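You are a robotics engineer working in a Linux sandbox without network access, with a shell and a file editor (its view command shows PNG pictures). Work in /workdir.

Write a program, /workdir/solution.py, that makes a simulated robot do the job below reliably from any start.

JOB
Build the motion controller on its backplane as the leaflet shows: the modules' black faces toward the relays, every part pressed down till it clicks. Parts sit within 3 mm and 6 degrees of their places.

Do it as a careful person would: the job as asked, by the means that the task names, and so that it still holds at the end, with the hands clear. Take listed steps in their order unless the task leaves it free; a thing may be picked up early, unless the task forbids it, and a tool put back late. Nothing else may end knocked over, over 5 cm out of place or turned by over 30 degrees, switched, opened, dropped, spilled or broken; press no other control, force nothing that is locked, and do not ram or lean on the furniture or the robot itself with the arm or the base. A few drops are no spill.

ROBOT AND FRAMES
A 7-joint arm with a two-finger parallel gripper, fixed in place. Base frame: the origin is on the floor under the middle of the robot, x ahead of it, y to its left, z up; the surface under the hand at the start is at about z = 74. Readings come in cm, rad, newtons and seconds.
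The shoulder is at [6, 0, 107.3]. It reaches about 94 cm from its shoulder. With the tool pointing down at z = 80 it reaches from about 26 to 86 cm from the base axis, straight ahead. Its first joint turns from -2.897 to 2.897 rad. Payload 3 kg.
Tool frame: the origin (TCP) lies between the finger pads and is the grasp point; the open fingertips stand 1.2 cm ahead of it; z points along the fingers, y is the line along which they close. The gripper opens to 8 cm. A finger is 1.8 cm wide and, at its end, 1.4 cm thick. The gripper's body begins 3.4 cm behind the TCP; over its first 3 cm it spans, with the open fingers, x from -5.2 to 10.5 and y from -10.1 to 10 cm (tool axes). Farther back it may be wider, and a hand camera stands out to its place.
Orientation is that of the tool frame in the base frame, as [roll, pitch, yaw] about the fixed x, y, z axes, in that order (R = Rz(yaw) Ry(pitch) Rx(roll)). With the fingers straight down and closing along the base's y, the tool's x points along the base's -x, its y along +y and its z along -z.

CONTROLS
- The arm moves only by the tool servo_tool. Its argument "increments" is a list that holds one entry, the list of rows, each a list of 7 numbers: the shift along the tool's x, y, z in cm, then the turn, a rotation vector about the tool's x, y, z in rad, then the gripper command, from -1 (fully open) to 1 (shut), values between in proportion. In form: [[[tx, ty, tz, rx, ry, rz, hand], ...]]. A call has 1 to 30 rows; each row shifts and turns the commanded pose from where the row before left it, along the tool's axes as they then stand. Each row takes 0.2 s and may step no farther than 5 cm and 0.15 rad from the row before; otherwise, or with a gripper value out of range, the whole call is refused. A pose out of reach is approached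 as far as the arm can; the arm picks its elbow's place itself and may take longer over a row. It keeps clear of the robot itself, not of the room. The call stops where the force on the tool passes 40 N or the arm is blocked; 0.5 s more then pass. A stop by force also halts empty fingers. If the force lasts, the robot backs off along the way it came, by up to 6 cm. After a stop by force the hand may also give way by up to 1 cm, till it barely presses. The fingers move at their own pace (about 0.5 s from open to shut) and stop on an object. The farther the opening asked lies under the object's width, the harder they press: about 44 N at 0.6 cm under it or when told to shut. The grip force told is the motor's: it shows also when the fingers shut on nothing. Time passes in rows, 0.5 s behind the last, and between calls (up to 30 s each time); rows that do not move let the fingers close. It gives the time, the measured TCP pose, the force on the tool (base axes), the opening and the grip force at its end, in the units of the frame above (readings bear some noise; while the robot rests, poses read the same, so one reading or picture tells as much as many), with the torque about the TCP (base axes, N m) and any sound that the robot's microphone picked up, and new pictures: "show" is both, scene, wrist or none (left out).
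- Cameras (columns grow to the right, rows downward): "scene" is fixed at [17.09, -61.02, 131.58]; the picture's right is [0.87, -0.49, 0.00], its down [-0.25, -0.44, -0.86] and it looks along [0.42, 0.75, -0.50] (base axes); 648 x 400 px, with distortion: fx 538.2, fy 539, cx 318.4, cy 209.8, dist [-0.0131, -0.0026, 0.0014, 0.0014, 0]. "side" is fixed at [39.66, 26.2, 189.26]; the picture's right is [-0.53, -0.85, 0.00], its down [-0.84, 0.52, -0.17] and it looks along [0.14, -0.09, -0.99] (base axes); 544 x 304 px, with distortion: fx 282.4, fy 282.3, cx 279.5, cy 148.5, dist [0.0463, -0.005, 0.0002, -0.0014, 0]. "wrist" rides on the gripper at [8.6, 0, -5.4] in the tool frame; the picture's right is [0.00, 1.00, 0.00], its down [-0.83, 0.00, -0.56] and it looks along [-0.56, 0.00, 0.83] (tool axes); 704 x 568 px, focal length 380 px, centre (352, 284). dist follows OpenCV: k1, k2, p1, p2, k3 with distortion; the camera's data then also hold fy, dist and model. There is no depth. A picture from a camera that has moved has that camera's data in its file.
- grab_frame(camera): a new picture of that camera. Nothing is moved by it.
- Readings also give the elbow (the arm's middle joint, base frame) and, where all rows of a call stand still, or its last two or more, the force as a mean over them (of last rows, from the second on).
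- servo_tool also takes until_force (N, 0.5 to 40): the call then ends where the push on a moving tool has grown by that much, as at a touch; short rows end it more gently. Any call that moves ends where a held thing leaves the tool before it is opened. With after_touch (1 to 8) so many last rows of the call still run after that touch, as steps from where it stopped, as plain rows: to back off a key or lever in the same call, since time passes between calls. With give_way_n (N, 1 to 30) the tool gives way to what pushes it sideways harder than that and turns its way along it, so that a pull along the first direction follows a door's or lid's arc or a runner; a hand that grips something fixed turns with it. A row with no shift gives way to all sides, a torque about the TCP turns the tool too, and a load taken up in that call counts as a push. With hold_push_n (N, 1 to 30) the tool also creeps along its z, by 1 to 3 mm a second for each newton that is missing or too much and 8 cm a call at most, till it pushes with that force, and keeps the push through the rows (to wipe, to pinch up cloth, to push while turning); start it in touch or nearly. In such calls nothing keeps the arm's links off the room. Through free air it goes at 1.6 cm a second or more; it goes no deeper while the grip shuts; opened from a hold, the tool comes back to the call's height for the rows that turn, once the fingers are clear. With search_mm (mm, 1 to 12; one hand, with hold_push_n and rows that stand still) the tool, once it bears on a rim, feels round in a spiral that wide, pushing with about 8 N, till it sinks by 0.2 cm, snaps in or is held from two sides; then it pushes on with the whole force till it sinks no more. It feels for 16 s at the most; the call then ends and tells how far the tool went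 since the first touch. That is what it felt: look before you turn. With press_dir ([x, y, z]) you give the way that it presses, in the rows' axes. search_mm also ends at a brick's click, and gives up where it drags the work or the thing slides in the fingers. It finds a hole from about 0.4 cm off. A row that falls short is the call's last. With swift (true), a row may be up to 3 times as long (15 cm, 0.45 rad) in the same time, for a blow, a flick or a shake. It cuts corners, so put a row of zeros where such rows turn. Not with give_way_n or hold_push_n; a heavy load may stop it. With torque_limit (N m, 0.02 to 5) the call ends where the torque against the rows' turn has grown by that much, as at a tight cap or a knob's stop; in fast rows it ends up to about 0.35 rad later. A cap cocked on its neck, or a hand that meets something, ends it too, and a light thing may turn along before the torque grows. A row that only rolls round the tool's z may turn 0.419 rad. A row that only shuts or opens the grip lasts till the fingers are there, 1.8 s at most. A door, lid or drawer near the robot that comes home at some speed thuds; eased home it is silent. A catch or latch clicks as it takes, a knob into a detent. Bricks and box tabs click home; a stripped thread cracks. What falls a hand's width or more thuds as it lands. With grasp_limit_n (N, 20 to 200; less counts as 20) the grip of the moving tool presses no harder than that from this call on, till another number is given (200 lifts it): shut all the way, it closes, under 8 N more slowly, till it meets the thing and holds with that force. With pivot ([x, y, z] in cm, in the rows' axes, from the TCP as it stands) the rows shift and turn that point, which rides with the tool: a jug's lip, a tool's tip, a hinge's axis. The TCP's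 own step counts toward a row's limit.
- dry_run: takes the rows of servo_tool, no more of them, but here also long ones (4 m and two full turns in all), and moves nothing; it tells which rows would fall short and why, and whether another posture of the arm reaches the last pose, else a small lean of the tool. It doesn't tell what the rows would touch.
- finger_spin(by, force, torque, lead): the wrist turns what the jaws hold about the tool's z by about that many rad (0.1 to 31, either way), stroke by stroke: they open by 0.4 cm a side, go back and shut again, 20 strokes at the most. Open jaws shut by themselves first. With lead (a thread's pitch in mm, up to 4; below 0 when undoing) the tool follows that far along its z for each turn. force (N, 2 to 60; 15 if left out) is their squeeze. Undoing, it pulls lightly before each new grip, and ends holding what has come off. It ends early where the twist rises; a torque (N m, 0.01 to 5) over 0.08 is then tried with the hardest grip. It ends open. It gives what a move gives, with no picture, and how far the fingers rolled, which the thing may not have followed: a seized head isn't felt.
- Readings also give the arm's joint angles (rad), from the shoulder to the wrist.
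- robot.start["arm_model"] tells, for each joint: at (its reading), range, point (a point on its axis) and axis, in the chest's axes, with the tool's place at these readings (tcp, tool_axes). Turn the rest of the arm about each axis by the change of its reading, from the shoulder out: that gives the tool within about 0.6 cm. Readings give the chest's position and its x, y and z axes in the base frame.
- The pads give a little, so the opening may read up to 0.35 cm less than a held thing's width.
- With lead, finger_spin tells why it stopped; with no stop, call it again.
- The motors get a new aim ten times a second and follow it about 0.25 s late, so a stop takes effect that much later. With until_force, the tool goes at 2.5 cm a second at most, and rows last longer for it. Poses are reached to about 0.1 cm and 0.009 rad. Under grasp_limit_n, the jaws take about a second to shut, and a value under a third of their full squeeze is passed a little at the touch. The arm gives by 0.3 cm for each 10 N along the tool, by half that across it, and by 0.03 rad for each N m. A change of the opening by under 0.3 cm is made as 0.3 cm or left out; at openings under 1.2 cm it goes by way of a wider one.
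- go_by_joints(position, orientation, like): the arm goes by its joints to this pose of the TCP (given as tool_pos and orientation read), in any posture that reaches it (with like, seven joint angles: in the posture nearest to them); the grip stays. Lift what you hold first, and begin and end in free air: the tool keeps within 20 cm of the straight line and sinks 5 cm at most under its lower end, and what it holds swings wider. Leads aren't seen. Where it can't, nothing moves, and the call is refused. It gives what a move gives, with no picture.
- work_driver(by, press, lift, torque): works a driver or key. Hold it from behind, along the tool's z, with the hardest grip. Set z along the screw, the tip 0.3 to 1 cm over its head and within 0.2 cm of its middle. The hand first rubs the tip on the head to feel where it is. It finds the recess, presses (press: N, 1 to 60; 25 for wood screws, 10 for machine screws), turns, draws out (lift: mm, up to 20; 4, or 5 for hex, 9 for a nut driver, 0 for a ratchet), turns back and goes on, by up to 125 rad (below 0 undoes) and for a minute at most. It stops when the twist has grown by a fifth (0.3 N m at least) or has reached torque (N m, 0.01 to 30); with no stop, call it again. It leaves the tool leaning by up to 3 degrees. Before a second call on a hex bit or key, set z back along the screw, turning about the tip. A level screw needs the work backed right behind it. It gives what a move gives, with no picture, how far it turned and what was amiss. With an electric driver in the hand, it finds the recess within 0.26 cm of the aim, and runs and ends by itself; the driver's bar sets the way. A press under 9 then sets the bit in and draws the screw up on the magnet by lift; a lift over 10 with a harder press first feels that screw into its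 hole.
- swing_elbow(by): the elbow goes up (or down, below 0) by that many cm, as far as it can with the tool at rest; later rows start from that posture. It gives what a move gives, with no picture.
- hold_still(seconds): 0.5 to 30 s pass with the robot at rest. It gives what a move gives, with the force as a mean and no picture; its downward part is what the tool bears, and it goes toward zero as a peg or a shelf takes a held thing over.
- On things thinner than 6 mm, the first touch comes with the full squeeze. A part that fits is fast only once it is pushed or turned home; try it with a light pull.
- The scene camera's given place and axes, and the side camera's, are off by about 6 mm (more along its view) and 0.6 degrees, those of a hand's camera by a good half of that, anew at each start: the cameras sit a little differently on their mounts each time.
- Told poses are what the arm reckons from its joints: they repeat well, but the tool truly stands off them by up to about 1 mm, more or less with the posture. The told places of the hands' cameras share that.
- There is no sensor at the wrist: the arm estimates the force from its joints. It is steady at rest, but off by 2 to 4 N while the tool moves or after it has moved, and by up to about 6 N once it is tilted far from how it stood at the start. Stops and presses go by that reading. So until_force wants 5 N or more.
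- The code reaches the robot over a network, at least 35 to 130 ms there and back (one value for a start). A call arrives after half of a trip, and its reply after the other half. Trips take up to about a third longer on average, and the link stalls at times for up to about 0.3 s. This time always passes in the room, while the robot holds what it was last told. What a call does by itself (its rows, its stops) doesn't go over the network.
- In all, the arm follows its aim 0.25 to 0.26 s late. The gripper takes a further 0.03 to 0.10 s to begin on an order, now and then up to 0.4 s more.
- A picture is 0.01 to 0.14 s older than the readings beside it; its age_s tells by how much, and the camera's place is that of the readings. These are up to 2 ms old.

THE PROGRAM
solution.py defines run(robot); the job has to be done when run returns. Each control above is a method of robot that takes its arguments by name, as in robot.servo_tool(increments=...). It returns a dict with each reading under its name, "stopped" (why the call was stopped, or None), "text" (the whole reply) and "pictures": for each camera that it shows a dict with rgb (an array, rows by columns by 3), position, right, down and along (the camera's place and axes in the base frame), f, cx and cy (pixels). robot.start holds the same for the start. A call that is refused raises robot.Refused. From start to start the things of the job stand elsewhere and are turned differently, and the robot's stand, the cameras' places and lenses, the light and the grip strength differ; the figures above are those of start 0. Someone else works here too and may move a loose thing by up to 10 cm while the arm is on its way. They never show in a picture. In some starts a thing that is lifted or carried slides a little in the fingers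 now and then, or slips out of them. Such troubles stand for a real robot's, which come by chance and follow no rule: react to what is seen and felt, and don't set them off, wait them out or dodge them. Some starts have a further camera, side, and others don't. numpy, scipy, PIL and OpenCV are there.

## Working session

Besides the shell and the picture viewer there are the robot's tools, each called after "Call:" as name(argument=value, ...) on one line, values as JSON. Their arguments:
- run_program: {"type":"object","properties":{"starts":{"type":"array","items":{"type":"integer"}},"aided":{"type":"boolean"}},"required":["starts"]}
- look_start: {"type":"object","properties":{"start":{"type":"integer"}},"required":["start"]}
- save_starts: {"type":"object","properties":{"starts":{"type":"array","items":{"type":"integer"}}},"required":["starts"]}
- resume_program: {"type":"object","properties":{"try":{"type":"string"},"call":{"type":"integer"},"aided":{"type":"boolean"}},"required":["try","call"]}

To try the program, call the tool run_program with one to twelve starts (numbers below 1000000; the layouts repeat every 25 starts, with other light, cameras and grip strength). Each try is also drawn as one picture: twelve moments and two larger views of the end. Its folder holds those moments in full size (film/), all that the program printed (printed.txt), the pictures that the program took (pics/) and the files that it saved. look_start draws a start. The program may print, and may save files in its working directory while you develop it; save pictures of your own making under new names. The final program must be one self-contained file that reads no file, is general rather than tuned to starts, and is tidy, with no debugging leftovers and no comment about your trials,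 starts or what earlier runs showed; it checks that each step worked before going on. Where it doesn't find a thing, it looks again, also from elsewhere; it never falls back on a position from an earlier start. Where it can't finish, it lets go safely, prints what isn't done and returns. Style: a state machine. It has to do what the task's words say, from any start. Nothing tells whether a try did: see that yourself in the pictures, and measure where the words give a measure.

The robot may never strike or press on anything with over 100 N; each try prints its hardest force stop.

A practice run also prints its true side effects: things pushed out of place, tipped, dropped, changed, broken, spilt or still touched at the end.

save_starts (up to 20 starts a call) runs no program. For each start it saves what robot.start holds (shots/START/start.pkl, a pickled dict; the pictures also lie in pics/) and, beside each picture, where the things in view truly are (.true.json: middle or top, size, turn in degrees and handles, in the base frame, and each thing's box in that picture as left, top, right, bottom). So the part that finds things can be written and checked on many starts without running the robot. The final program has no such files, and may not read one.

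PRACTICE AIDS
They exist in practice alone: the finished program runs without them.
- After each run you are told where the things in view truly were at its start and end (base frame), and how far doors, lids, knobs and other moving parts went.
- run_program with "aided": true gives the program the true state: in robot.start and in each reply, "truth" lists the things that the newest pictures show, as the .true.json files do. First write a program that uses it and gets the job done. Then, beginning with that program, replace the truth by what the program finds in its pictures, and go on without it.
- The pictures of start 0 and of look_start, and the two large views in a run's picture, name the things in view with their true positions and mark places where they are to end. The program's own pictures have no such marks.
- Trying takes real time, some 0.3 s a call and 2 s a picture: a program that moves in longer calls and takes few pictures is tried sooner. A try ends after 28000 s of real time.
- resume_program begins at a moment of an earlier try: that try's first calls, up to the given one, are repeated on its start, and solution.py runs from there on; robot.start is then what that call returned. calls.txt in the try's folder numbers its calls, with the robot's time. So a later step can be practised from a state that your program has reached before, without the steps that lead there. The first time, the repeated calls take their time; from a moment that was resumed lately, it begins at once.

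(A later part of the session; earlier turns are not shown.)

```bash
cd /workdir && ls && wc -l src/*
```

```text
ba.pkl
ba.py
build.py
cases
col.py
core.py
cv.py
drops.py
ed.py
exp1.py
exp2.py
exp3.py
exp4.py
he.py
lg.sh
lib0.py
meas.py
mkcases.py
pics
plates.pkl
py
rl.py
runs
shots
sm.sh
solution.py
src
st.sh
start0
t_cases.py
t_find.py
t_held.py
t_holds.py
t_lab.py
t_lbl.py
t_mem.py
t_mem2.py
t_mem3.py
t_mem4.py
t_plate.py
t_seat.py
t_stray.py
view
vw.py
   282 src/a_model.py
   262 src/b_arm.py
   670 src/c_vision.py
   587 src/d_plan.py
    98 src/dev.py
   422 src/e_machine.py
     1 src/inj.py
     1 src/stop.py
  2323 total
```

```bash
cd /workdir && cat src/a_model.py src/b_arm.py
```

```text
"""Builds the motion controller on its backplane, in the order of the leaflet.

The parts lie on their sides.  Each one is found with the hand camera, moved to a free
spot if it cannot be taken where it lies, picked up with a leaning hand and stood upright,
taken again from above, and pressed into its seat till it clicks.  A state machine chooses
every step from what was last seen and felt.

Lengths are in cm, angles in rad; a pose is a 4 x 4 matrix.
"""
import contextlib
import enum
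import functools
import itertools
import math

import cv2
import numpy as np
from scipy import ndimage
from scipy.spatial.transform import Rotation

# ---------------------------------------------------------------------------- geometry

X, Y, Z = np.eye(3)
DEG = math.pi / 180
CORNERS = np.array(list(itertools.product((-1.0, 1.0), repeat=3)))


def pose(rot=None, at=(0, 0, 0)):
    out = np.eye(4)
    if rot is not None:
        out[:3, :3] = rot
    out[:3, 3] = at
    return out


def spin(vector):
    return cv2.Rodrigues(np.asarray(vector, float))[0]


def spin_of(rot):
    return Rotation.from_matrix(rot).as_rotvec()


def turned(axis, angle):
    return pose(spin(axis * angle))


def shifted(vector):
    return pose(at=vector)


def inverse(frame):
    return np.linalg.inv(frame)


def moved(frame, points):
    return np.asarray(points, float) @ frame[:3, :3].T + frame[:3, 3]


def wrap(angle, middle=0.0):
    return (angle - middle + math.pi) % (2 * math.pi) - math.pi + middle


def apart(a, b):
    """Distance and angle between two poses."""
    return (float(np.linalg.norm(a[:3, 3] - b[:3, 3])),
            float(np.linalg.norm(spin_of(a[:3, :3].T @ b[:3, :3]))))


def downward(yaw, tilt=0.0):
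    """A tool that points down; a positive tilt raises its camera side."""
    return spin(Z * yaw) @ np.diag([-1.0, 1.0, -1.0]) @ spin(Y * tilt)


class Boxes:
    """A set of oriented boxes."""

    def __init__(self, middle=(), half=(), rot=None):
        self.middle = np.array(middle, float).reshape(-1, 3)
        self.half = np.array(half, float).reshape(-1, 3)
        self.rot = np.tile(np.eye(3), (len(self.half), 1, 1)) if rot is None else np.array(rot)

    @staticmethod
    def spanning(*spans):
        """Boxes along the axes, each given as (x0, x1, y0, y1, z0, z1)."""
        spans = np.array(spans, float).reshape(-1, 3, 2)
        return Boxes(spans.mean(2), np.abs(spans[..., 1] - spans[..., 0]) / 2)

    def __add__(self, other):
        return Boxes(np.vstack([self.middle, other.middle]), np.vstack([self.half, other.half]),
                     np.vstack([self.rot, other.rot]))

    def __len__(self):
        return len(self.half)

    def __getitem__(self, which):
        return Boxes(self.middle[which], self.half[which], self.rot[which].reshape(-1, 3, 3))

    def at(self, frame):
        return Boxes(moved(frame, self.middle), self.half, frame[:3, :3] @ self.rot)

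    def grown(self, by):
        return Boxes(self.middle, self.half + by, self.rot)

    def corners(self):
        return self.middle[:, None] + (CORNERS * self.half[:, None]) @ self.rot.transpose(0, 2, 1)

    def local(self, points):
        """Points in the frame of each box: [box, point, 3]."""
        return (points[None] - self.middle[:, None]) @ self.rot

    def distances(self, points):
        """Distance of each point from each box: [box, point]."""
        outside = np.maximum(np.abs(self.local(points)) - self.half[:, None], 0)
        return np.sqrt((outside * outside).sum(2))

    def hide(self, points, eye):
        """Which points lie behind a box, as seen from the eye."""
        if not len(self):
            return np.zeros(len(points), bool)
        start = self.local(points)
        way = self.local(eye[None]) - start + 1e-9
        a, b = (-self.half[:, None] - start) / way, (self.half[:, None] - start) / way
        enter, leave = np.minimum(a, b).max(2), np.maximum(a, b).min(2)
        return ((leave > np.maximum(enter, 0)) & (enter < 1)).any(0)


def block(x, y, z0, z1, at=(0.0, 0.0)):
    """The span of a box, x wide and y deep, that stands on z0."""
    return (at[0] - x / 2, at[0] + x / 2, at[1] - y / 2, at[1] + y / 2, z0, z1)


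class Edges:
    """Points along straight edges, with the direction of the edge at each."""

    def __init__(self, lines, spacing):
        points, ways = [], []
        for a, b in np.array(lines, float):
            length = np.linalg.norm(b - a)
            count = int(np.clip(length / spacing, 2, 24))
            end = min(0.15 / length, 0.3)
            points.append(a + np.linspace(end, 1 - end, count)[:, None] * (b - a))
            ways.append(np.tile((b - a) / length, (count, 1)))
        self.points, self.ways = np.vstack(points), np.vstack(ways)


def outline(x, y, z, at=(0.0, 0.0)):
    ring = [(at[0] + i * x / 2, at[1] + j * y / 2, z) for i, j in ((-1, -1), (1, -1), (1, 1), (-1, 1))]
    return list(zip(ring, ring[1:] + ring[:1]))


def box_lines(boxes):
    return [(c[i], c[i ^ bit]) for c in boxes.corners() for i in range(8) for bit in (1, 2, 4)
            if not i & bit]


def patch(xs, ys, zs):
    return np.array(list(itertools.product(*map(np.atleast_1d, (xs, ys, zs)))), float)


# ---------------------------------------------------------------------------- the kit

# What a pixel is labelled as; the last three are further looks that a surface may have.
TABLE, BLACK, GREY, WHITE, BLUE, RED, YELLOW, GREEN, ORANGE, PURPLE, UNSEEN, METAL, GLARE, SHEEN = range(14)


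class Shape:
    """A kind of part, standing upright on its origin as it does on the backplane.

    pieces: (span, colour), stacked along z; the last one is the body, which is gripped.
    marks:  (dark points, plain points beside them, face normal, least contrast) that tell its sides apart.
    plug:   how deep it enters its seat.
    across: the axis along which the fingers close when they put it in.
    inlays: (span, colour) of what is set into its top.
    """

    def __init__(self, name, pieces, plug, across, marks=(), inlays=(), keyed=False):
        self.name, self.plug, self.across, self.marks, self.keyed = name, plug, across, marks, keyed
        self.looks = [(Boxes.spanning(span), colour) for span, colour in (*pieces, *inlays)]
        self.boxes = Boxes.spanning(*[span for span, _ in pieces])
        self.colours = [colour for _, colour in pieces]
        self.colour = self.colours[-1]
        self.corners = self.boxes.corners()
        self.size = np.ptp(self.corners.reshape(-1, 3), axis=0)
        self.middle = Z * self.size[2] / 2
        self.body_middle, self.body_size = self.boxes.middle[-1], 2 * self.boxes.half[-1]
        self.hull = Boxes(self.middle, self.size / 2)
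        self.edges = Edges(box_lines(self.boxes), max(self.size) / 14)

    def gripped(self, across):
        """The middle and the size of the box that the pads meet when they close along an axis."""
        if abs(across[2]) < 0.5:
            return self.body_middle, self.body_size
        foot = self.corners[self.corners[:, 0, 2] < 0.01].reshape(-1, 3)
        return self.middle, np.array([*np.ptp(foot, axis=0)[:2], self.size[2]])

    def resting(self, up, yaw, xy, floor):
        """The pose in which its axis `up` points up and its middle is over xy."""
        rot = spin(Z * yaw) @ (spin(np.cross(up, Z) * math.pi / 2) if abs(up[2]) < 0.5
                               else np.diag([1.0, up[2], up[2]]))
        height = floor + np.abs(up) @ self.size / 2
        return pose(rot, np.array([xy[0], xy[1], height]) - rot @ self.middle)


def module(name, width, colour):
    vents, across = np.array([3.4, 3.8, 4.2, 4.6]), np.linspace(-1.2, 1.2, 7)
    along = np.linspace(-0.7, 0.7, 5)
    marks = [(patch(s * width / 2, across, vents), patch(s * width / 2, across, vents - 0.2), s * X, 0.0)
             for s in (-1, 1)]
    marks.append((patch(along, -2.7, [2.5, 5.2]), patch(along, -2.7, [1.6, 1.9]), -Y, 0.1))
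    marks.append((patch(along, -2.18, 6.7), patch(along, 2.18, 6.7), Z, 0.15))
    inlays = [(block(width - 0.3, 0.6, 6.6, 6.71, (0, -2.18)), GLARE), (block(1.25, 3.0, 6.6, 6.71), UNSEEN)]
    return Shape(name + " module", [(block(width, 5.4, 0, 6.7), colour)], 1.3, 1, marks, inlays, keyed=True)


def terminal_block(name, colour):
    holes = np.arange(-1.25, 1.3, 0.5)
    marks = [(patch(s * 0.7, holes, [1.82, 1.96]), patch(s * 0.7, holes, [1.3, 1.45]), s * X, 0.0)
             for s in (-1, 1)]
    return Shape(name + " terminal block", [(block(1.0, 2.8, 0, 0.9), colour),
                                            (block(1.4, 3.4, 0.9, 2.7), colour)], 0.9, 1, marks)


MEMORY = Shape("memory block", [(block(1.2, 1.7, 0, 0.95), METAL),
                                (block(1.42, 1.92, 0.95, 2.76), BLACK)], 0.9, 1)
RELAY = Shape("relay", [(block(1.7, 0.12, 0, 0.7, (0, -0.74)), UNSEEN),
                        (block(1.7, 0.12, 0, 0.7, (0, 0.74)), UNSEEN),
                        (block(2.2, 2.8, 0.7, 1.1), BLACK),
                        (block(2.12, 2.72, 1.1, 4.1), ORANGE)], 0.7, 0)
FUSE = Shape("fuse carrier", [(block(1.0, 2.2, 0, 1.2), BLACK),
                              (block(1.4, 2.6, 1.2, 3.1), PURPLE)], 1.2, 0)

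# The backplane's frame: origin on the table under its middle, x along the row of bays,
# y from the relays toward the modules.  A module's black face is its -y face.
BAYS = [("supply", "blue", BLUE, 3.8, -9.8), ("processor", None, GREY, 4.4, -4.7),
        ("input", "white", WHITE, 2.4, -0.3), ("output", "red", RED, 2.4, 3.1),
        ("safety", "yellow", YELLOW, 2.4, 6.5), ("axis", "green", GREEN, 3.0, 10.2)]
RELAY_X, FUSE_X = (-10.0, -5.4, -0.8), (5.2, 9.8)
BAY_Y, SOCKET_Y = 3.2, -4.8
PLATE_TOP, RAIL_TOP, BAY_FLOOR, BAY_RIM, RELAY_RIM, FUSE_RIM = 0.3, 0.7, 0.8, 2.1, 1.6, 2.0
MODULE_TOP = BAY_FLOOR + 6.7


def leaflet_steps():
    """The seats in the leaflet's order, each as (shape, pose on the backplane)."""
    rims = [(module(name, width, colour), x, BAY_Y, BAY_RIM) for name, _, colour, width, x in BAYS]
    rims += [(terminal_block(word, colour) if word else MEMORY, x, BAY_Y, MODULE_TOP)
             for _, word, colour, _, x in BAYS]
    rims += [(RELAY, x, SOCKET_Y, RELAY_RIM) for x in RELAY_X]
    rims += [(FUSE, x, SOCKET_Y, FUSE_RIM) for x in FUSE_X]
    return [(shape, shifted([x, y, rim - shape.plug])) for shape, x, y, rim in rims]


PLATE_BOXES = Boxes.spanning(block(28.9, 16.5, 0, PLATE_TOP + 0.2),
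                             block(26.2, 7.2, 0, BAY_RIM, (0, BAY_Y)),
                             block(26.2, 4.2, 0, FUSE_RIM, (0, SOCKET_Y)))
PLATE_RELIEF = Boxes.spanning(
    block(26.1, 7.1, 0, RAIL_TOP - 0.1, (0, BAY_Y)), block(26.1, 4.1, 0, RAIL_TOP - 0.1, (0, SOCKET_Y)),
    *[block(0.5, 6.4, 0, BAY_RIM, (x + s * (width / 2 + 0.27), BAY_Y))
      for *_, width, x in BAYS for s in (-1, 1)],
    *[block(25.3, 0.5, 0, BAY_RIM, (-0.3, BAY_Y + s * 2.97)) for s in (-1, 1)],
    *[block(2.9, 2.9, 0, RELAY_RIM - 0.1, (x, SOCKET_Y)) for x in RELAY_X],
    *[block(1.95, 2.95, 0, FUSE_RIM - 0.1, (x, SOCKET_Y)) for x in FUSE_X])
PLATE_SHEET = Boxes.spanning(block(28.9, 16.5, 0, PLATE_TOP - 0.1),
                             *[block(0.8, 0.8, 0, 0.65, (i * 13.55, j * 7.35)) for i in (-1, 1) for j in (-1, 1)])
PLATE_LOOKS = ([(PLATE_SHEET, WHITE), (PLATE_RELIEF, GLARE)]
               + [(Boxes.spanning(block(width - 1.1, 3.5, 0, BAY_FLOOR, (x, BAY_Y))), YELLOW) for *_, width, x in BAYS]
               + [(Boxes.spanning(block(width + 0.2, 1.0, 0, PLATE_TOP, (x, -1.19))), colour)
                  for _, _, colour, width, x in BAYS])
PLATE_EDGES = Edges(
    outline(28.9, 16.5, PLATE_TOP - 0.04)
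    + outline(26.2, 4.2, RAIL_TOP - 0.02, (0, SOCKET_Y))
    + [line for *_, width, x in BAYS for line in outline(width - 1.16, 3.44, BAY_FLOOR - 0.01, (x, 3.21))]
    + [line for *_, width, x in BAYS for line in outline(width + 0.18, 0.98, PLATE_TOP, (x, -1.19))]
    + [line for x in FUSE_X for line in outline(2.04, 3.04, FUSE_RIM, (x, SOCKET_Y + 0.01))], 0.45)
TABLE_SPAN = (-70.0, 70.0, -42.0, 52.0)
TABLE_SLAB = Boxes.spanning((*TABLE_SPAN, -1, 0))
LEAFLET_WIDTH, LEAFLET_HEIGHT, LEAFLET_LEAN = 42.3, 30.2, 30 * DEG
LEAFLET_SHEET = Boxes.spanning(block(LEAFLET_WIDTH, 0.3, 0, LEAFLET_HEIGHT, (0, 0.15))).at(
    turned(X, -LEAFLET_LEAN))
LEAFLET_BOXES = LEAFLET_SHEET + Boxes.spanning(block(LEAFLET_WIDTH, 18.0, 0, 0.4, (0, 9.0)),
                                               block(LEAFLET_WIDTH, 10.0, 0, 13.0, (0, 13.0)))


# ---------------------------------------------------------------------------- the hand

FINGER_TIP, FULLY_OPEN, RELEASE_PLAY = 1.2, 8.0, 0.9
HAND_BODY = Boxes.spanning(
    (-2.2, 2.2, -10.1, 10.1, -5.0, -3.4), (-2.7, 2.7, -10.2, 10.2, -8.0, -4.8),
    (-3.2, 3.2, -10.2, 10.2, -11.0, -8.0), (-4.4, 4.4, -9.0, 10.3, -15.0, -10.8),
    (-5.25, -2.7, -1.6, 1.6, -8.2, -4.45), (2.8, 9.0, -0.6, 0.6, -10.0, -7.0)
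) + Boxes([(9.3, 0, -6.6)], [(1.25, 1.4, 1.15)], [spin(Y * -0.597)])


def finger_boxes(opening):
    y = opening / 2
    return Boxes.spanning(*[span for s in (-1, 1) for span in (
        (-0.9, 0.9, s * y, s * (y + 1.4), -0.8, FINGER_TIP),
        (-1.0, 1.0, s * (y + 0.7), s * (y + 2.0), -1.7, -0.8),
        (-1.05, 1.05, s * (y + 1.0), s * (y + 2.6), -3.4, -1.7))])


def hand_boxes(opening):
    return HAND_BODY + finger_boxes(opening)


def gaps(boxes, frames, obstacles, enough=4.0):
    """For each frame, the least gap between the boxes carried there and the obstacles."""
    out = np.full(len(frames), enough)
    if not len(obstacles) or not len(frames):
        return out
    middle = (frames[:, :3, :3] @ boxes.middle.T).transpose(0, 2, 1) + frames[:, None, :3, 3]
    reach = np.tile(np.linalg.norm(boxes.half, axis=1), len(frames))
    other, index = np.nonzero(obstacles.distances(middle.reshape(-1, 3)) < reach + enough)
    frame, own = np.divmod(index, len(boxes))
    back = obstacles.rot[other].transpose(0, 2, 1)
    rot = back @ frames[frame, :3, :3] @ boxes.rot[own]
    way = (back @ (middle[frame, own] - obstacles.middle[other])[..., None])[..., 0]
    a, b, size = obstacles.half[other], boxes.half[own], np.abs(rot)
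    gap = np.maximum((np.abs(way) - a - (size @ b[..., None])[..., 0]).max(1),
                     (np.abs((way[:, None] @ rot)[:, 0]) - b - (a[:, None] @ size)[:, 0]).max(1))
    for i, j in itertools.product(range(3), repeat=2):
        k, l, m, n = (i + 1) % 3, (i + 2) % 3, (j + 1) % 3, (j + 2) % 3
        span = (np.abs(way[:, l] * rot[:, k, j] - way[:, k] * rot[:, l, j])
                - a[:, k] * size[:, l, j] - a[:, l] * size[:, k, j]
                - b[:, m] * size[:, i, n] - b[:, n] * size[:, i, m])
        length = np.hypot(rot[:, k, j], rot[:, l, j])
        gap = np.maximum(gap, np.where(length > 0.05, span / np.maximum(length, 0.05), -np.inf))
    np.minimum.at(out, frame, gap)
    return out


def lowest(boxes, frames):
    """For each frame, the height of the lowest corner of the boxes carried there."""
    return (frames[..., 2, :3] @ boxes.corners().reshape(-1, 3).T).min(-1) + frames[..., 2, 3]


# ---------------------------------------------------------------------------- the arm

WRIST_BEND, ANY_BEND = 0.15, -math.pi
ARM_GIVE = 0.03  # cm for each newton


def tool_pose(reading):
    return pose(Rotation.from_euler("xyz", reading["orientation"]).as_matrix(), reading["tool_pos"])


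class Kinematics:
    """Predicts the arm's posture, with the elbow up, for poses of the tool.

    As a rule the wrist is kept bent and not swung far: through the straight posture it may flip over.
    """

    STRETCHED, STRAIGHT, WRIST_SWING = 0.47, 0.12, 1.9
    LINK_RADII = np.array([5.5, 6.0, 5.0, 5.2, 5.0, 6.0, 6.0, 6.5])

    def __init__(self, start):
        model = start["arm_model"]
        chest = pose(np.array(start["chest axes"]).T, start["chest position"])
        self.at = np.array(model["at"])
        self.low, self.high = np.array(model["range"]).T
        self.points = moved(chest, model["point"])
        axes = np.array(model["axis"]) @ chest[:3, :3].T
        self.axes = axes / np.linalg.norm(axes, axis=1)[:, None]
        self.tool = tool_pose(start)
        self.shoulder = self.points[0]
        self.roll_middle = (self.low[6] + self.high[6]) / 2

    def forward(self, joints):
        """Tool poses, and a point on each joint's axis with that axis."""
        frame = np.tile(np.eye(4), (len(joints), 1, 1))
        points, axes = [], []
        for point, axis, angle in zip(self.points, self.axes, (joints - self.at).T):
            points.append(frame[:, :3, :3] @ point + frame[:, :3, 3])
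            axes.append(frame[:, :3, :3] @ axis)
            cross = np.cross(np.eye(3), axis)
            step = np.tile(np.eye(4), (len(joints), 1, 1))
            step[:, :3, :3] += (np.sin(angle)[:, None, None] * cross
                                + (1 - np.cos(angle))[:, None, None] * (cross @ cross))
            step[:, :3, 3] = point - step[:, :3, :3] @ point
            frame = frame @ step
        return frame @ self.tool, np.stack(points, 1), np.stack(axes, 1)

    def solve(self, frames, bend=WRIST_BEND):
        """Joint angles for each frame, and how far they stay from their limits (< 0: no way)."""
        way = frames[:, :3, 3] - 21 * frames[:, :3, 2] - self.shoulder
        bearing = np.arctan2(way[:, 1], way[:, 0])
        joints = np.tile([0.0, 0.6, 0.0, 1.9, 0.0, 0.7, 0.0], (len(frames), 1))
        joints[:, 0] = bearing
        joints[:, 6] = bearing - np.arctan2(-frames[:, 1, 0] - frames[:, 0, 1],
                                            frames[:, 1, 1] - frames[:, 0, 0])
        free = [0, 1, 3, 4, 5, 6]
        for _ in range(24):
            tool, points, axes = self.forward(joints)
            error = np.hstack([frames[:, :3, 3] - tool[:, :3, 3],
                               20 * spin_of(frames[:, :3, :3] @ tool[:, :3, :3].transpose(0, 2, 1))])
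            slope = np.concatenate([np.cross(axes, tool[:, None, :3, 3] - points), 20 * axes], 2)[:, free]
            step = np.linalg.solve(slope @ slope.transpose(0, 2, 1) + 0.3 * np.eye(6),
                                   slope @ error[..., None])[..., 0]
            joints[:, free] += step / np.maximum(np.abs(step).max(1, keepdims=True) / 0.4, 1)
            joints[:, 3] = np.maximum(joints[:, 3], self.STRETCHED + 0.04)
            if np.abs(step).max() < 1e-3:
                break
        flipped = np.abs(wrap(joints[:, 4])) > self.WRIST_SWING
        joints[flipped, 4:] = joints[flipped, 4:] * [1, -1, 1] + [math.pi, 0, math.pi]
        straight = np.abs(joints[:, 5]) < self.STRAIGHT
        joints[:, 4], joints[:, 6] = (wrap(joints[:, 4]) * ~straight,
                                      wrap(joints[:, 6] + joints[:, 4] * straight, self.roll_middle))
        room = np.minimum(joints - self.low, self.high - joints).min(1)
        room = np.min([room, joints[:, 3] - self.STRETCHED + 0.15, joints[:, 5] - bend,
                       self.WRIST_SWING - np.abs(joints[:, 4])], axis=0)
        return joints, np.where(np.linalg.norm(error, axis=1) < np.where(straight, 1.0, 0.1), room, -1.0)

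    def elbow_drift(self, joints, tool):
        """How far the elbow is from its highest place."""
        elbows = self.forward(np.array([joints, self.solve(tool[None])[0][0]]))[1][:, 3]
        return np.linalg.norm(elbows[0] - elbows[1])

    def link_gaps(self, joints, obstacles, floor):
        """The least gap between the wrist and forearm, taken as balls, and their surroundings."""
        tool, points, axes = self.forward(joints)
        elbow, wrist, side = points[:, 3], points[:, 4], axes[:, 5]
        balls = [wrist, wrist + 7.5 * side]
        balls += [tool[:, :3, 3] - back * tool[:, :3, 2] for back in (16, 21, 25)]
        balls += [wrist + share * (elbow - wrist) + out * side
                  for share, out in ((0.2, 7), (0.4, 4), (0.6, 0))]
        balls = np.stack(balls, 1)
        near = obstacles.distances(balls.reshape(-1, 3)).min(0).reshape(balls.shape[:2])
        return (np.minimum(near, balls[..., 2] - floor) - self.LINK_RADII).min(1)

    def to_polar(self, frame, roll):
        """A tool pose as (radius, bearing, height, lean x, lean y, twist) about the first joint.

        Of the twists that differ by whole turns, it gives the one that goes with that roll of
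        the last joint, so that a straight line in these numbers keeps off the joint's stops.
        """
        way = frame[:3, 3] - self.shoulder
        bearing = math.atan2(way[1], way[0])
        rot = spin(Z * -bearing) @ frame[:3, :3]
        axis = np.cross(-Z, rot[:, 2])
        lean = axis / max(np.linalg.norm(axis), 1e-9) * math.acos(np.clip(-rot[2, 2], -1, 1))
        flat = spin(-lean) @ rot
        twist = wrap(math.atan2(-flat[0, 1], flat[1, 1]), -roll)
        return np.array([math.hypot(way[0], way[1]), bearing, frame[2, 3], lean[0], lean[1], twist])

    def from_polar(self, polar):
        radius, bearing, height, lean_x, lean_y, twist = polar
        around = spin(Z * bearing)
        return pose(around @ spin([lean_x, lean_y, 0]) @ downward(twist),
                    [*(self.shoulder + radius * around[:, 0])[:2], height])


def between(a, b, step, turn):
    """Poses on the straight way from a to b, without a."""
    distance, angle = apart(a, b)
    count = max(1, math.ceil(max(distance / step, angle / turn)))
    rotation = spin_of(a[:3, :3].T @ b[:3, :3])
    return [pose(a[:3, :3] @ spin(rotation * s), a[:3, 3] + s * (b[:3, 3] - a[:3, 3]))
            for s in np.arange(1, count + 1) / count]


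class Arm:
    """Sends poses to the robot and keeps its last reading."""

    MOST_ROWS = 30

    def __init__(self, robot):
        self.robot, self.reading = robot, robot.start
        self.grip = -1.0
        self.clicks = 0

    @property
    def pose(self):
        return tool_pose(self.reading)

    @property
    def joints(self):
        return np.array(self.reading["joint angles"])

    @property
    def width(self):
        return self.reading["width"]

    @property
    def push(self):
        """The force with which the tool bears down."""
        return self.reading["wrist_force"][2]

    def note(self, reading):
        self.reading = reading
        heard = str(reading.get("heard", ""))
        self.clicks += "snap" in heard or "click" in heard
        return not reading["stopped"]

    def send(self, rows, **options):
        """Runs the rows; False if the robot stopped them."""
        rows = [[float(value) for value in row] + [self.grip] for row in rows]
        return self.note(self.robot.servo_tool(increments=[rows], show="none", **options))

    def follow(self, way, step=4.0, **options):
        """Moves through the poses; False if the robot stopped on the way or fell short."""
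        dense = [self.pose]
        for goal in way:
            dense += between(dense[-1], goal, step, 0.14)
        for first in range(1, len(dense), self.MOST_ROWS - 1):
            chunk = [self.pose, *between(self.pose, dense[first], 4.9, 0.148),
                     *dense[first + 1:first + self.MOST_ROWS - 1]]
            steps = [inverse(a) @ b for a, b in zip(chunk, chunk[1:])][:self.MOST_ROWS]
            if not self.send([[*s[:3, 3], *spin_of(s[:3, :3])] for s in steps], **options):
                return False
            distance, angle = apart(self.pose, chunk[-1])
            if distance > 1.5 or angle > 0.1:
                return False
        return True

    def creep(self, goal, force, step=0.5):
        """Moves slowly to the goal; False if something pushed back before."""
        return self.follow([goal], step, until_force=force)

    def settle_at(self, goal):
        """Takes out what is left of the error after a move."""
        for _ in range(2):
            distance, angle = apart(self.pose, goal)
            if distance < 0.04 and angle < 0.008:
                break
            self.follow([goal], 0.5)

    def want_opening(self, opening):
        self.grip = float(np.clip(1 - 2 * opening / FULLY_OPEN, -1, 1))

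    def open_to(self, opening):
        self.want_opening(opening)
        self.send([np.zeros(6)])

    def shut(self):
        self.open_to(0.0)

    def press_down(self, force, **options):
        self.send([np.zeros(6)] * 5, hold_push_n=force, press_dir=(-self.pose[2, :3]).tolist(), **options)

    def change_posture(self, control, **arguments):
        """Calls a control that the robot may refuse; then the arm stays as it is."""
        with contextlib.suppress(self.robot.Refused):
            self.note(control(**arguments))
```

```bash
cd /workdir && cat src/d_plan.py | head -330
```

```text
# ---------------------------------------------------------------------------- what is where

class Part:
    """One part of the kit and what is known of it.

    sure:   how it rests was seen from several sides, or the hand has put it so.
    stray:  it rests in some odd way, or close against something.
    range:  from how far it was last measured.
    votes:  how much speaks for each of its half turns.
    missed: the tool poses from which it could not be taken.
    """

    def __init__(self, shape):
        self.shape, self.seated, self.sure, self.stray = shape, False, False, False
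        self.pose = self.last_place = None
        self.range, self.votes = math.inf, np.zeros(4)
        self.missed = []

    @property
    def middle(self):
        return moved(self.pose, self.shape.middle)

    @property
    def hull(self):
        return self.shape.hull.at(self.pose)

    @property
    def up(self):
        """The axis of its own that points up."""
        axis = np.abs(self.pose[2, :3]).argmax()
        return np.eye(3)[axis] * np.sign(self.pose[2, axis])

    def lose(self):
        self.last_place, self.pose, self.sure, self.stray = self.middle, None, False, False
        self.range, self.votes = math.inf, np.zeros(4)

    def put_at(self, frame, stray=False):
        self.pose, self.sure, self.stray = frame, True, stray
        self.range, self.votes = math.inf, np.array([0.25, 0, 0, 0])

    def settle(self, floor):
        """Lays the pose flat on the table, if that is how it rests."""
        level = pose(spin(np.cross(self.pose[:3, :3] @ self.up, Z)) @ self.pose[:3, :3], self.middle)
        level[2, 3] = floor + np.abs(self.up) @ self.shape.size / 2
        if abs(level[2, 3] - self.middle[2]) < 0.2 and apart(level, self.pose)[1] < 0.12:
            self.put_at(level @ shifted(-self.shape.middle))

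    def rests_like(self, sighting):
        return sighting.shape is self.shape and any(apart(turn, self.pose)[1] < 0.5
                                                    for turn in half_turns(self.shape, sighting.pose))

    def fitted(self, view, frame, around=Boxes()):
        """The pose slid over the table onto the edges in a view, and the share of them that was found."""
        middle = moved(frame, self.shape.middle)
        scale = view.focal[0] / np.linalg.norm(middle - view.eye)
        return fit_pose(self.shape.edges, self.shape.boxes.grown(-0.02), [view], frame, shifted(middle),
                        [0.3, 0.3, 0, 0, 0, 0.15], [2 + scale * cm for cm in (0.25, 0.15, 0.06, 0.02)], around)

    def refine(self, view, frame, around):
        """Takes the pose from a view: by its edges, and by its marks which way round it is."""
        shape, middle = self.shape, moved(frame, self.shape.middle)
        self.range = float(np.linalg.norm(middle - view.eye))
        turns = half_turns(shape, self.fitted(view, frame, around)[0])
        if self.pose is not None:
            angles = [apart(turn, self.pose)[1] for turn in turns]
            self.votes = 0.6 * self.votes[np.arange(4) ^ np.argmin(angles)] * (min(angles) < 0.5)
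        agreements = Window(view, shape, middle, view.cover(around)).compare(turns)[0]
        self.votes += (agreements - agreements.max()) * 30 / self.range
        self.votes += [mark_contrast(view, shape, turn, around) for turn in turns]
        best = (self.votes + [0.02, 0, 0, 0]).argmax()
        self.pose, self.votes = self.fitted(view, turns[best], around)[0], self.votes[np.arange(4) ^ best]


class Bench:
    """The table with the backplane, the leaflet and the parts."""

    CELL = 2.0

    def __init__(self, floor):
        self.plate, self.leaflet = shifted(Z * floor), None
        self.steps = leaflet_steps()
        self.parts = [Part(shape) for shape, _ in self.steps]
        self.built, self.held = 0, None
        self.cells = patch(np.arange(*TABLE_SPAN[:2], self.CELL), np.arange(*TABLE_SPAN[2:], self.CELL), 0)
        self.bare = np.zeros(len(self.cells), bool)

    @property
    def floor(self):
        return self.plate[2, 3]

    @property
    def loose(self):
        return [p for p in self.parts if not p.seated and p is not self.held and p.pose is not None]

    @property
    def missing(self):
        return [p for p in self.parts if p.pose is None]

    def seat(self, step):
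        return self.plate @ self.steps[step][1]

    def assembly(self, built=None):
        """The backplane with so many parts on it."""
        return sum((self.steps[step][0].hull.at(self.seat(step))
                    for step in range(self.built if built is None else built)), PLATE_BOXES.at(self.plate))

    def fixtures(self, built=None):
        if self.leaflet is None:
            return Boxes.spanning(block(400, 400, self.floor, self.floor + LEAFLET_HEIGHT * math.cos(LEAFLET_LEAN)))
        return self.assembly(built) + LEAFLET_BOXES.at(self.leaflet).grown(0.8)

    def obstacles(self, but=None, built=None):
        return sum((p.hull for p in self.loose if p is not but), self.fixtures(built))

    def scenery(self, but=None):
        """All that is known, in detail: boxes, each set with its look.  Grey tops count as light."""
        looks = [(boxes.at(self.plate), look) for boxes, look in [(TABLE_SLAB, TABLE), *PLATE_LOOKS]]
        looks += [(boxes.at(part.pose), WHITE if look == GREY else look)
                  for part in self.parts if part.seated and part is not but for boxes, look in part.shape.looks]
        looks += [(part.hull.grown(0.15), UNSEEN) for part in self.loose if part is not but]
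        return looks + [(LEAFLET_BOXES.at(self.leaflet).grown(0.3), UNSEEN)]

    def solids(self, but=None):
        return sum((boxes for boxes, _ in self.scenery(but)), Boxes())

    def doubts(self, part, views):
        """Whether the views show that a part is not where it is thought to be."""
        solids = self.solids(part)
        frame, share = fit_freely(part.shape, part.pose, views, solids)
        off = np.linalg.norm(moved(frame, part.shape.middle) - part.middle)
        return colour_share(views, part.shape, part.pose, solids) < 0.45 or (share > 0.6 and off > 0.6)

    def grid(self, cell):
        """Points over the backplane and the table round it: [x, y, z, 3]."""
        axes = np.arange(-36, 36, cell), np.arange(-26, 30, cell), np.arange(0.5, 13, cell)
        return moved(self.plate, np.stack(np.meshgrid(*axes, indexing="ij"), -1))

    def spots(self):
        """Places that lie well inside the table's top."""
        rows = len(np.arange(*TABLE_SPAN[:2], self.CELL))
        top = (self.bare | (self.assembly(0).distances(moved(self.plate, self.cells)).min(0) < 3)).reshape(rows, -1)
        top = cv2.morphologyEx(np.pad(top, 8).astype(np.uint8), cv2.MORPH_CLOSE, np.ones((7, 7)))
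        return moved(self.plate, self.cells[cv2.erode(top, np.ones((9, 9)))[8:-8, 8:-8].ravel() > 0])

    def observe(self, view):
        """Brings the loose parts up to date with a view; returns those that it shows."""
        cells = moved(self.plate, self.cells)
        self.bare |= (view.labels_at(view.project(cells)) == TABLE) & (np.linalg.norm(cells - view.eye, axis=1) < 65)
        fixed = self.assembly() + LEAFLET_BOXES.at(self.leaflet).grown(0.2)
        masked = view.cover(sum((p.hull for p in self.loose if p.stray), fixed).grown(0.15))
        shapes = list(dict.fromkeys(p.shape for p in self.parts if not p.seated))
        sightings, shown = find_parts(view, shapes, self.plate, masked), []
        for part in self.loose:
            distance = np.linalg.norm(part.middle - view.eye)
            if part.stray or distance > 60 or not view.inside(view.project(part.middle)):
                continue
            frame, agreement, sight = climb(Window(view, part.shape, part.middle, masked), part.pose, (0.08,))
            here = min(sightings, key=lambda s: np.linalg.norm(s.middle - part.middle), default=None)
            if here and np.linalg.norm(here.middle - part.middle) < max(part.shape.size) / 2:
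                alike = part.rests_like(here)
                open_to_change = distance < 1.15 * part.range and (alike or not part.sure)
                if here.agreement > agreement + (0.05 if open_to_change else 0.3):
                    if not alike:
                        part.lose()
                        continue
                    frame, agreement, part.range = here.pose, here.agreement, math.inf
                sightings.remove(here)
            if sight > 0.5 and agreement < 0.1:
                part.lose()
            elif sight > 0.5 and (agreement > 0.5 or (distance < 25 and part.fitted(view, frame)[1] > 0.7)):
                shown.append(part)
                if distance < 20 or (distance < 1.15 * part.range and sight > 0.8):
                    part.refine(view, frame, self.in_front(view, part, frame))
        for sighting in sorted(sightings, key=lambda s: -s.agreement):
            part = self.owner(sighting, shown)
            if part:
                part.votes, part.sure = np.zeros(4), False
                part.refine(view, sighting.pose, self.in_front(view, part, sighting.pose))
                shown.append(part)
        return shown

    def in_front(self, view, part, frame):
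        """The things that may hide some of a part."""
        around = self.obstacles(part)
        middle = moved(frame, part.shape.middle)
        nearer = around.distances(view.eye[None])[:, 0] < np.linalg.norm(middle - view.eye)
        nearer &= around.distances(middle[None])[:, 0] > 0.3
        return around[nearer]

    def owner(self, sighting, shown):
        """The part that a new sighting belongs to: a missing one, or one that has been moved."""
        missing = [p for p in self.missing if p.shape is sighting.shape]
        if missing:
            return missing[0]
        others = [p for p in self.loose if p.shape is sighting.shape and p not in shown and not p.stray
                  and sighting.agreement > 0.7 and np.linalg.norm(p.middle - sighting.middle) < 14]
        return min(others, key=lambda p: np.linalg.norm(p.middle - sighting.middle), default=None)


# ---------------------------------------------------------------------------- ways to hold a part

PAD = patch(np.linspace(-0.8, 0.8, 7), 0, np.linspace(-0.6, 1.1, 7))
HOVER = 5.0


class Hold:
    """A grip on a part: the tool's pose in the part's frame.

    up:   the part's axis that points up when it is set down again.
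    ease: how much less the hand leans then, which keeps it off the table.
    skew: the turn by which the jaws are off square as they close; they set the part square.
    seat: the part's pose on the backplane, if the grip is for putting it in.
    """

    def __init__(self, tool, width, merit, up, ease=0.0, skew=np.zeros(3), seat=None):
        self.tool, self.width, self.merit, self.up = tool, width, merit, up
        self.ease, self.skew, self.seat = ease, skew, seat
        self.put = tool @ turned(Y, ease)

    def on(self, part):
        """Where the tool goes to take the part."""
        return skewed(part, self.skew) @ self.tool


def skewed(part, skew):
    return part.pose @ pose(spin(skew), part.shape.body_middle) @ shifted(-part.shape.body_middle)


def raised(frames, by):
    return shifted(Z * by) @ frames


def backed_off(tools, by):
    """Tool poses drawn back upward in the plane of the pads."""
    away = Z - tools[..., 2:3, 1] * tools[..., :3, 1]
    tools = tools.copy()
    tools[..., :3, 3] += by * away / np.linalg.norm(away, axis=-1, keepdims=True)
    return tools


def pad_share(shape, tools):
    """For each tool pose in the part's frame, how much of a pad lies on the part's body."""
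    points = PAD @ tools[:, :3, :3].transpose(0, 2, 1) + tools[:, None, :3, 3]
    middle, size = shape.gripped(tools[0, :3, 1])
    return (np.abs(points - middle) < size / 2).all(2).mean(1)


def firm_holds(shape, tools):
    """Of tool poses in the part's frame, those that grip it well, with their merits."""
    depth = ((shape.corners.reshape(-1, 3) - tools[:, None, :3, 3]) * tools[:, None, :3, 2]).sum(2).min(1)
    share = pad_share(shape, tools)
    lever = np.linalg.norm(tools[:, :3, :3] @ PAD.mean(0) + tools[:, :3, 3] - shape.gripped(tools[0, :3, 1])[0], axis=1)
    good = (depth > -2.9) & (share > 0.15)
    return tools[good], (np.sqrt(share) - 0.06 * lever)[good]


def clear_of_table(tools, width):
    return np.minimum(lowest(finger_boxes(width), tools) - 0.22, lowest(HAND_BODY, tools) - 0.4)


def hold_options(shape, up, across, tilt):
    """Tool poses in the part's frame on a grid over the body, with their merits."""
    rest = shape.resting(up, 0.0, (0, 0), 0.0)
    middle, size = shape.gripped(across)
    closing, body = rest[:3, :3] @ across, moved(rest, middle)
    rot = downward(math.atan2(-closing[0], closing[1]), tilt)
    along = np.cross(closing, Z)
    length, height = np.abs(np.array([along, Z]) @ rest[:3, :3]) @ size / 2 + 1
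    grid = patch(np.arange(-length, length, 0.1 + length / 20), 0, np.arange(-height, height, 0.07))
    tools = np.tile(pose(rot), (len(grid), 1, 1))
    tools[:, :3, 3] = body + grid[:, :1] * along + grid[:, 2:] * Z
    width = np.abs(across) @ size
    tools = inverse(rest) @ tools[clear_of_table(tools, width) > 0]
    return *firm_holds(shape, tools), width


def closing_axes(shape, up):
    return [sign * axis for axis in (X, Y, Z) for sign in (1, -1)
            if not axis @ up and (axis[2] == 0 or len(shape.boxes) == 1 or shape.size[0] < 2)]


@functools.cache
def turning_holds(shape, up):
    """Grips that turn a part by a quarter turn toward upright."""
    up, holds = np.array(up), []
    for across, tilt in itertools.product(closing_axes(shape, up), np.arange(43, 56, 2) * DEG):
        new_up = np.cross(across, up)
        if new_up[2] <= up[2] or (up[2] == 0 and new_up[2] == 0):
            continue
        tools, merits, width = hold_options(shape, up, across, tilt)
        rest = shape.resting(new_up, 0.0, (0, 0), 0.0)
        options = []
        for ease in np.array([0, 2, 4]) * DEG:
            clear = clear_of_table(rest @ tools @ turned(Y, ease), width)
            score = np.where(clear > 0, merits - 1.5 * ease + 0.3 * np.minimum(clear, 0.5), -1)
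            if len(score) and score.max() > 0:
                options.append(Hold(tools[score.argmax()], width, score.max(), new_up, ease))
        holds += sorted(options, key=lambda hold: -hold.merit)[:1]
    return holds


@functools.cache
def shifting_holds(shape, up):
    """Grips that move a part as it lies: by its middle, or by an end or askew where it is far off."""
    up, holds = np.array(up), []
    for across, tilt in itertools.product(closing_axes(shape, up), np.array([-30, -15, 0, 15, 30, 40, 50]) * DEG):
        tools, merits, width = hold_options(shape, up, across, tilt)
        if not len(tools):
            continue
        forward = tools[:, :3, 3] @ np.cross(across, up) * np.sign(tilt)
        firm = merits > 0.6 * merits.max()
        for index in {merits.argmax(), np.where(firm, forward, -np.inf).argmax()}:
            merit = merits[index] - 0.25 * abs(tilt) - 0.2 * abs(across[2])
            holds += [Hold(tools[index], width, merit - 1.5 * abs(skew), up, skew=skew * up)
                      for skew in np.array([0, -12, 12, -24, 24]) * DEG]
    return holds


def stray_holds(part, solids):
    """Grips that reach a part between the things round it, however it has come to rest."""
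    shape, sky, holds = part.shape, part.pose[2, :3], []
    solids = solids[solids.distances(part.middle[None])[:, 0] < 18]
    spread = np.linspace(-1, 1, 7)
    for across, tilt in itertools.product([*np.eye(3), *-np.eye(3)], np.arange(-45, 46, 15) * DEG):
        slope, level = math.asin(np.clip(across @ sky, -1, 1)), np.cross(sky, across)
        middle, size = shape.gripped(across)
        width = np.abs(across) @ size
        if abs(slope) > 55 * DEG:
```

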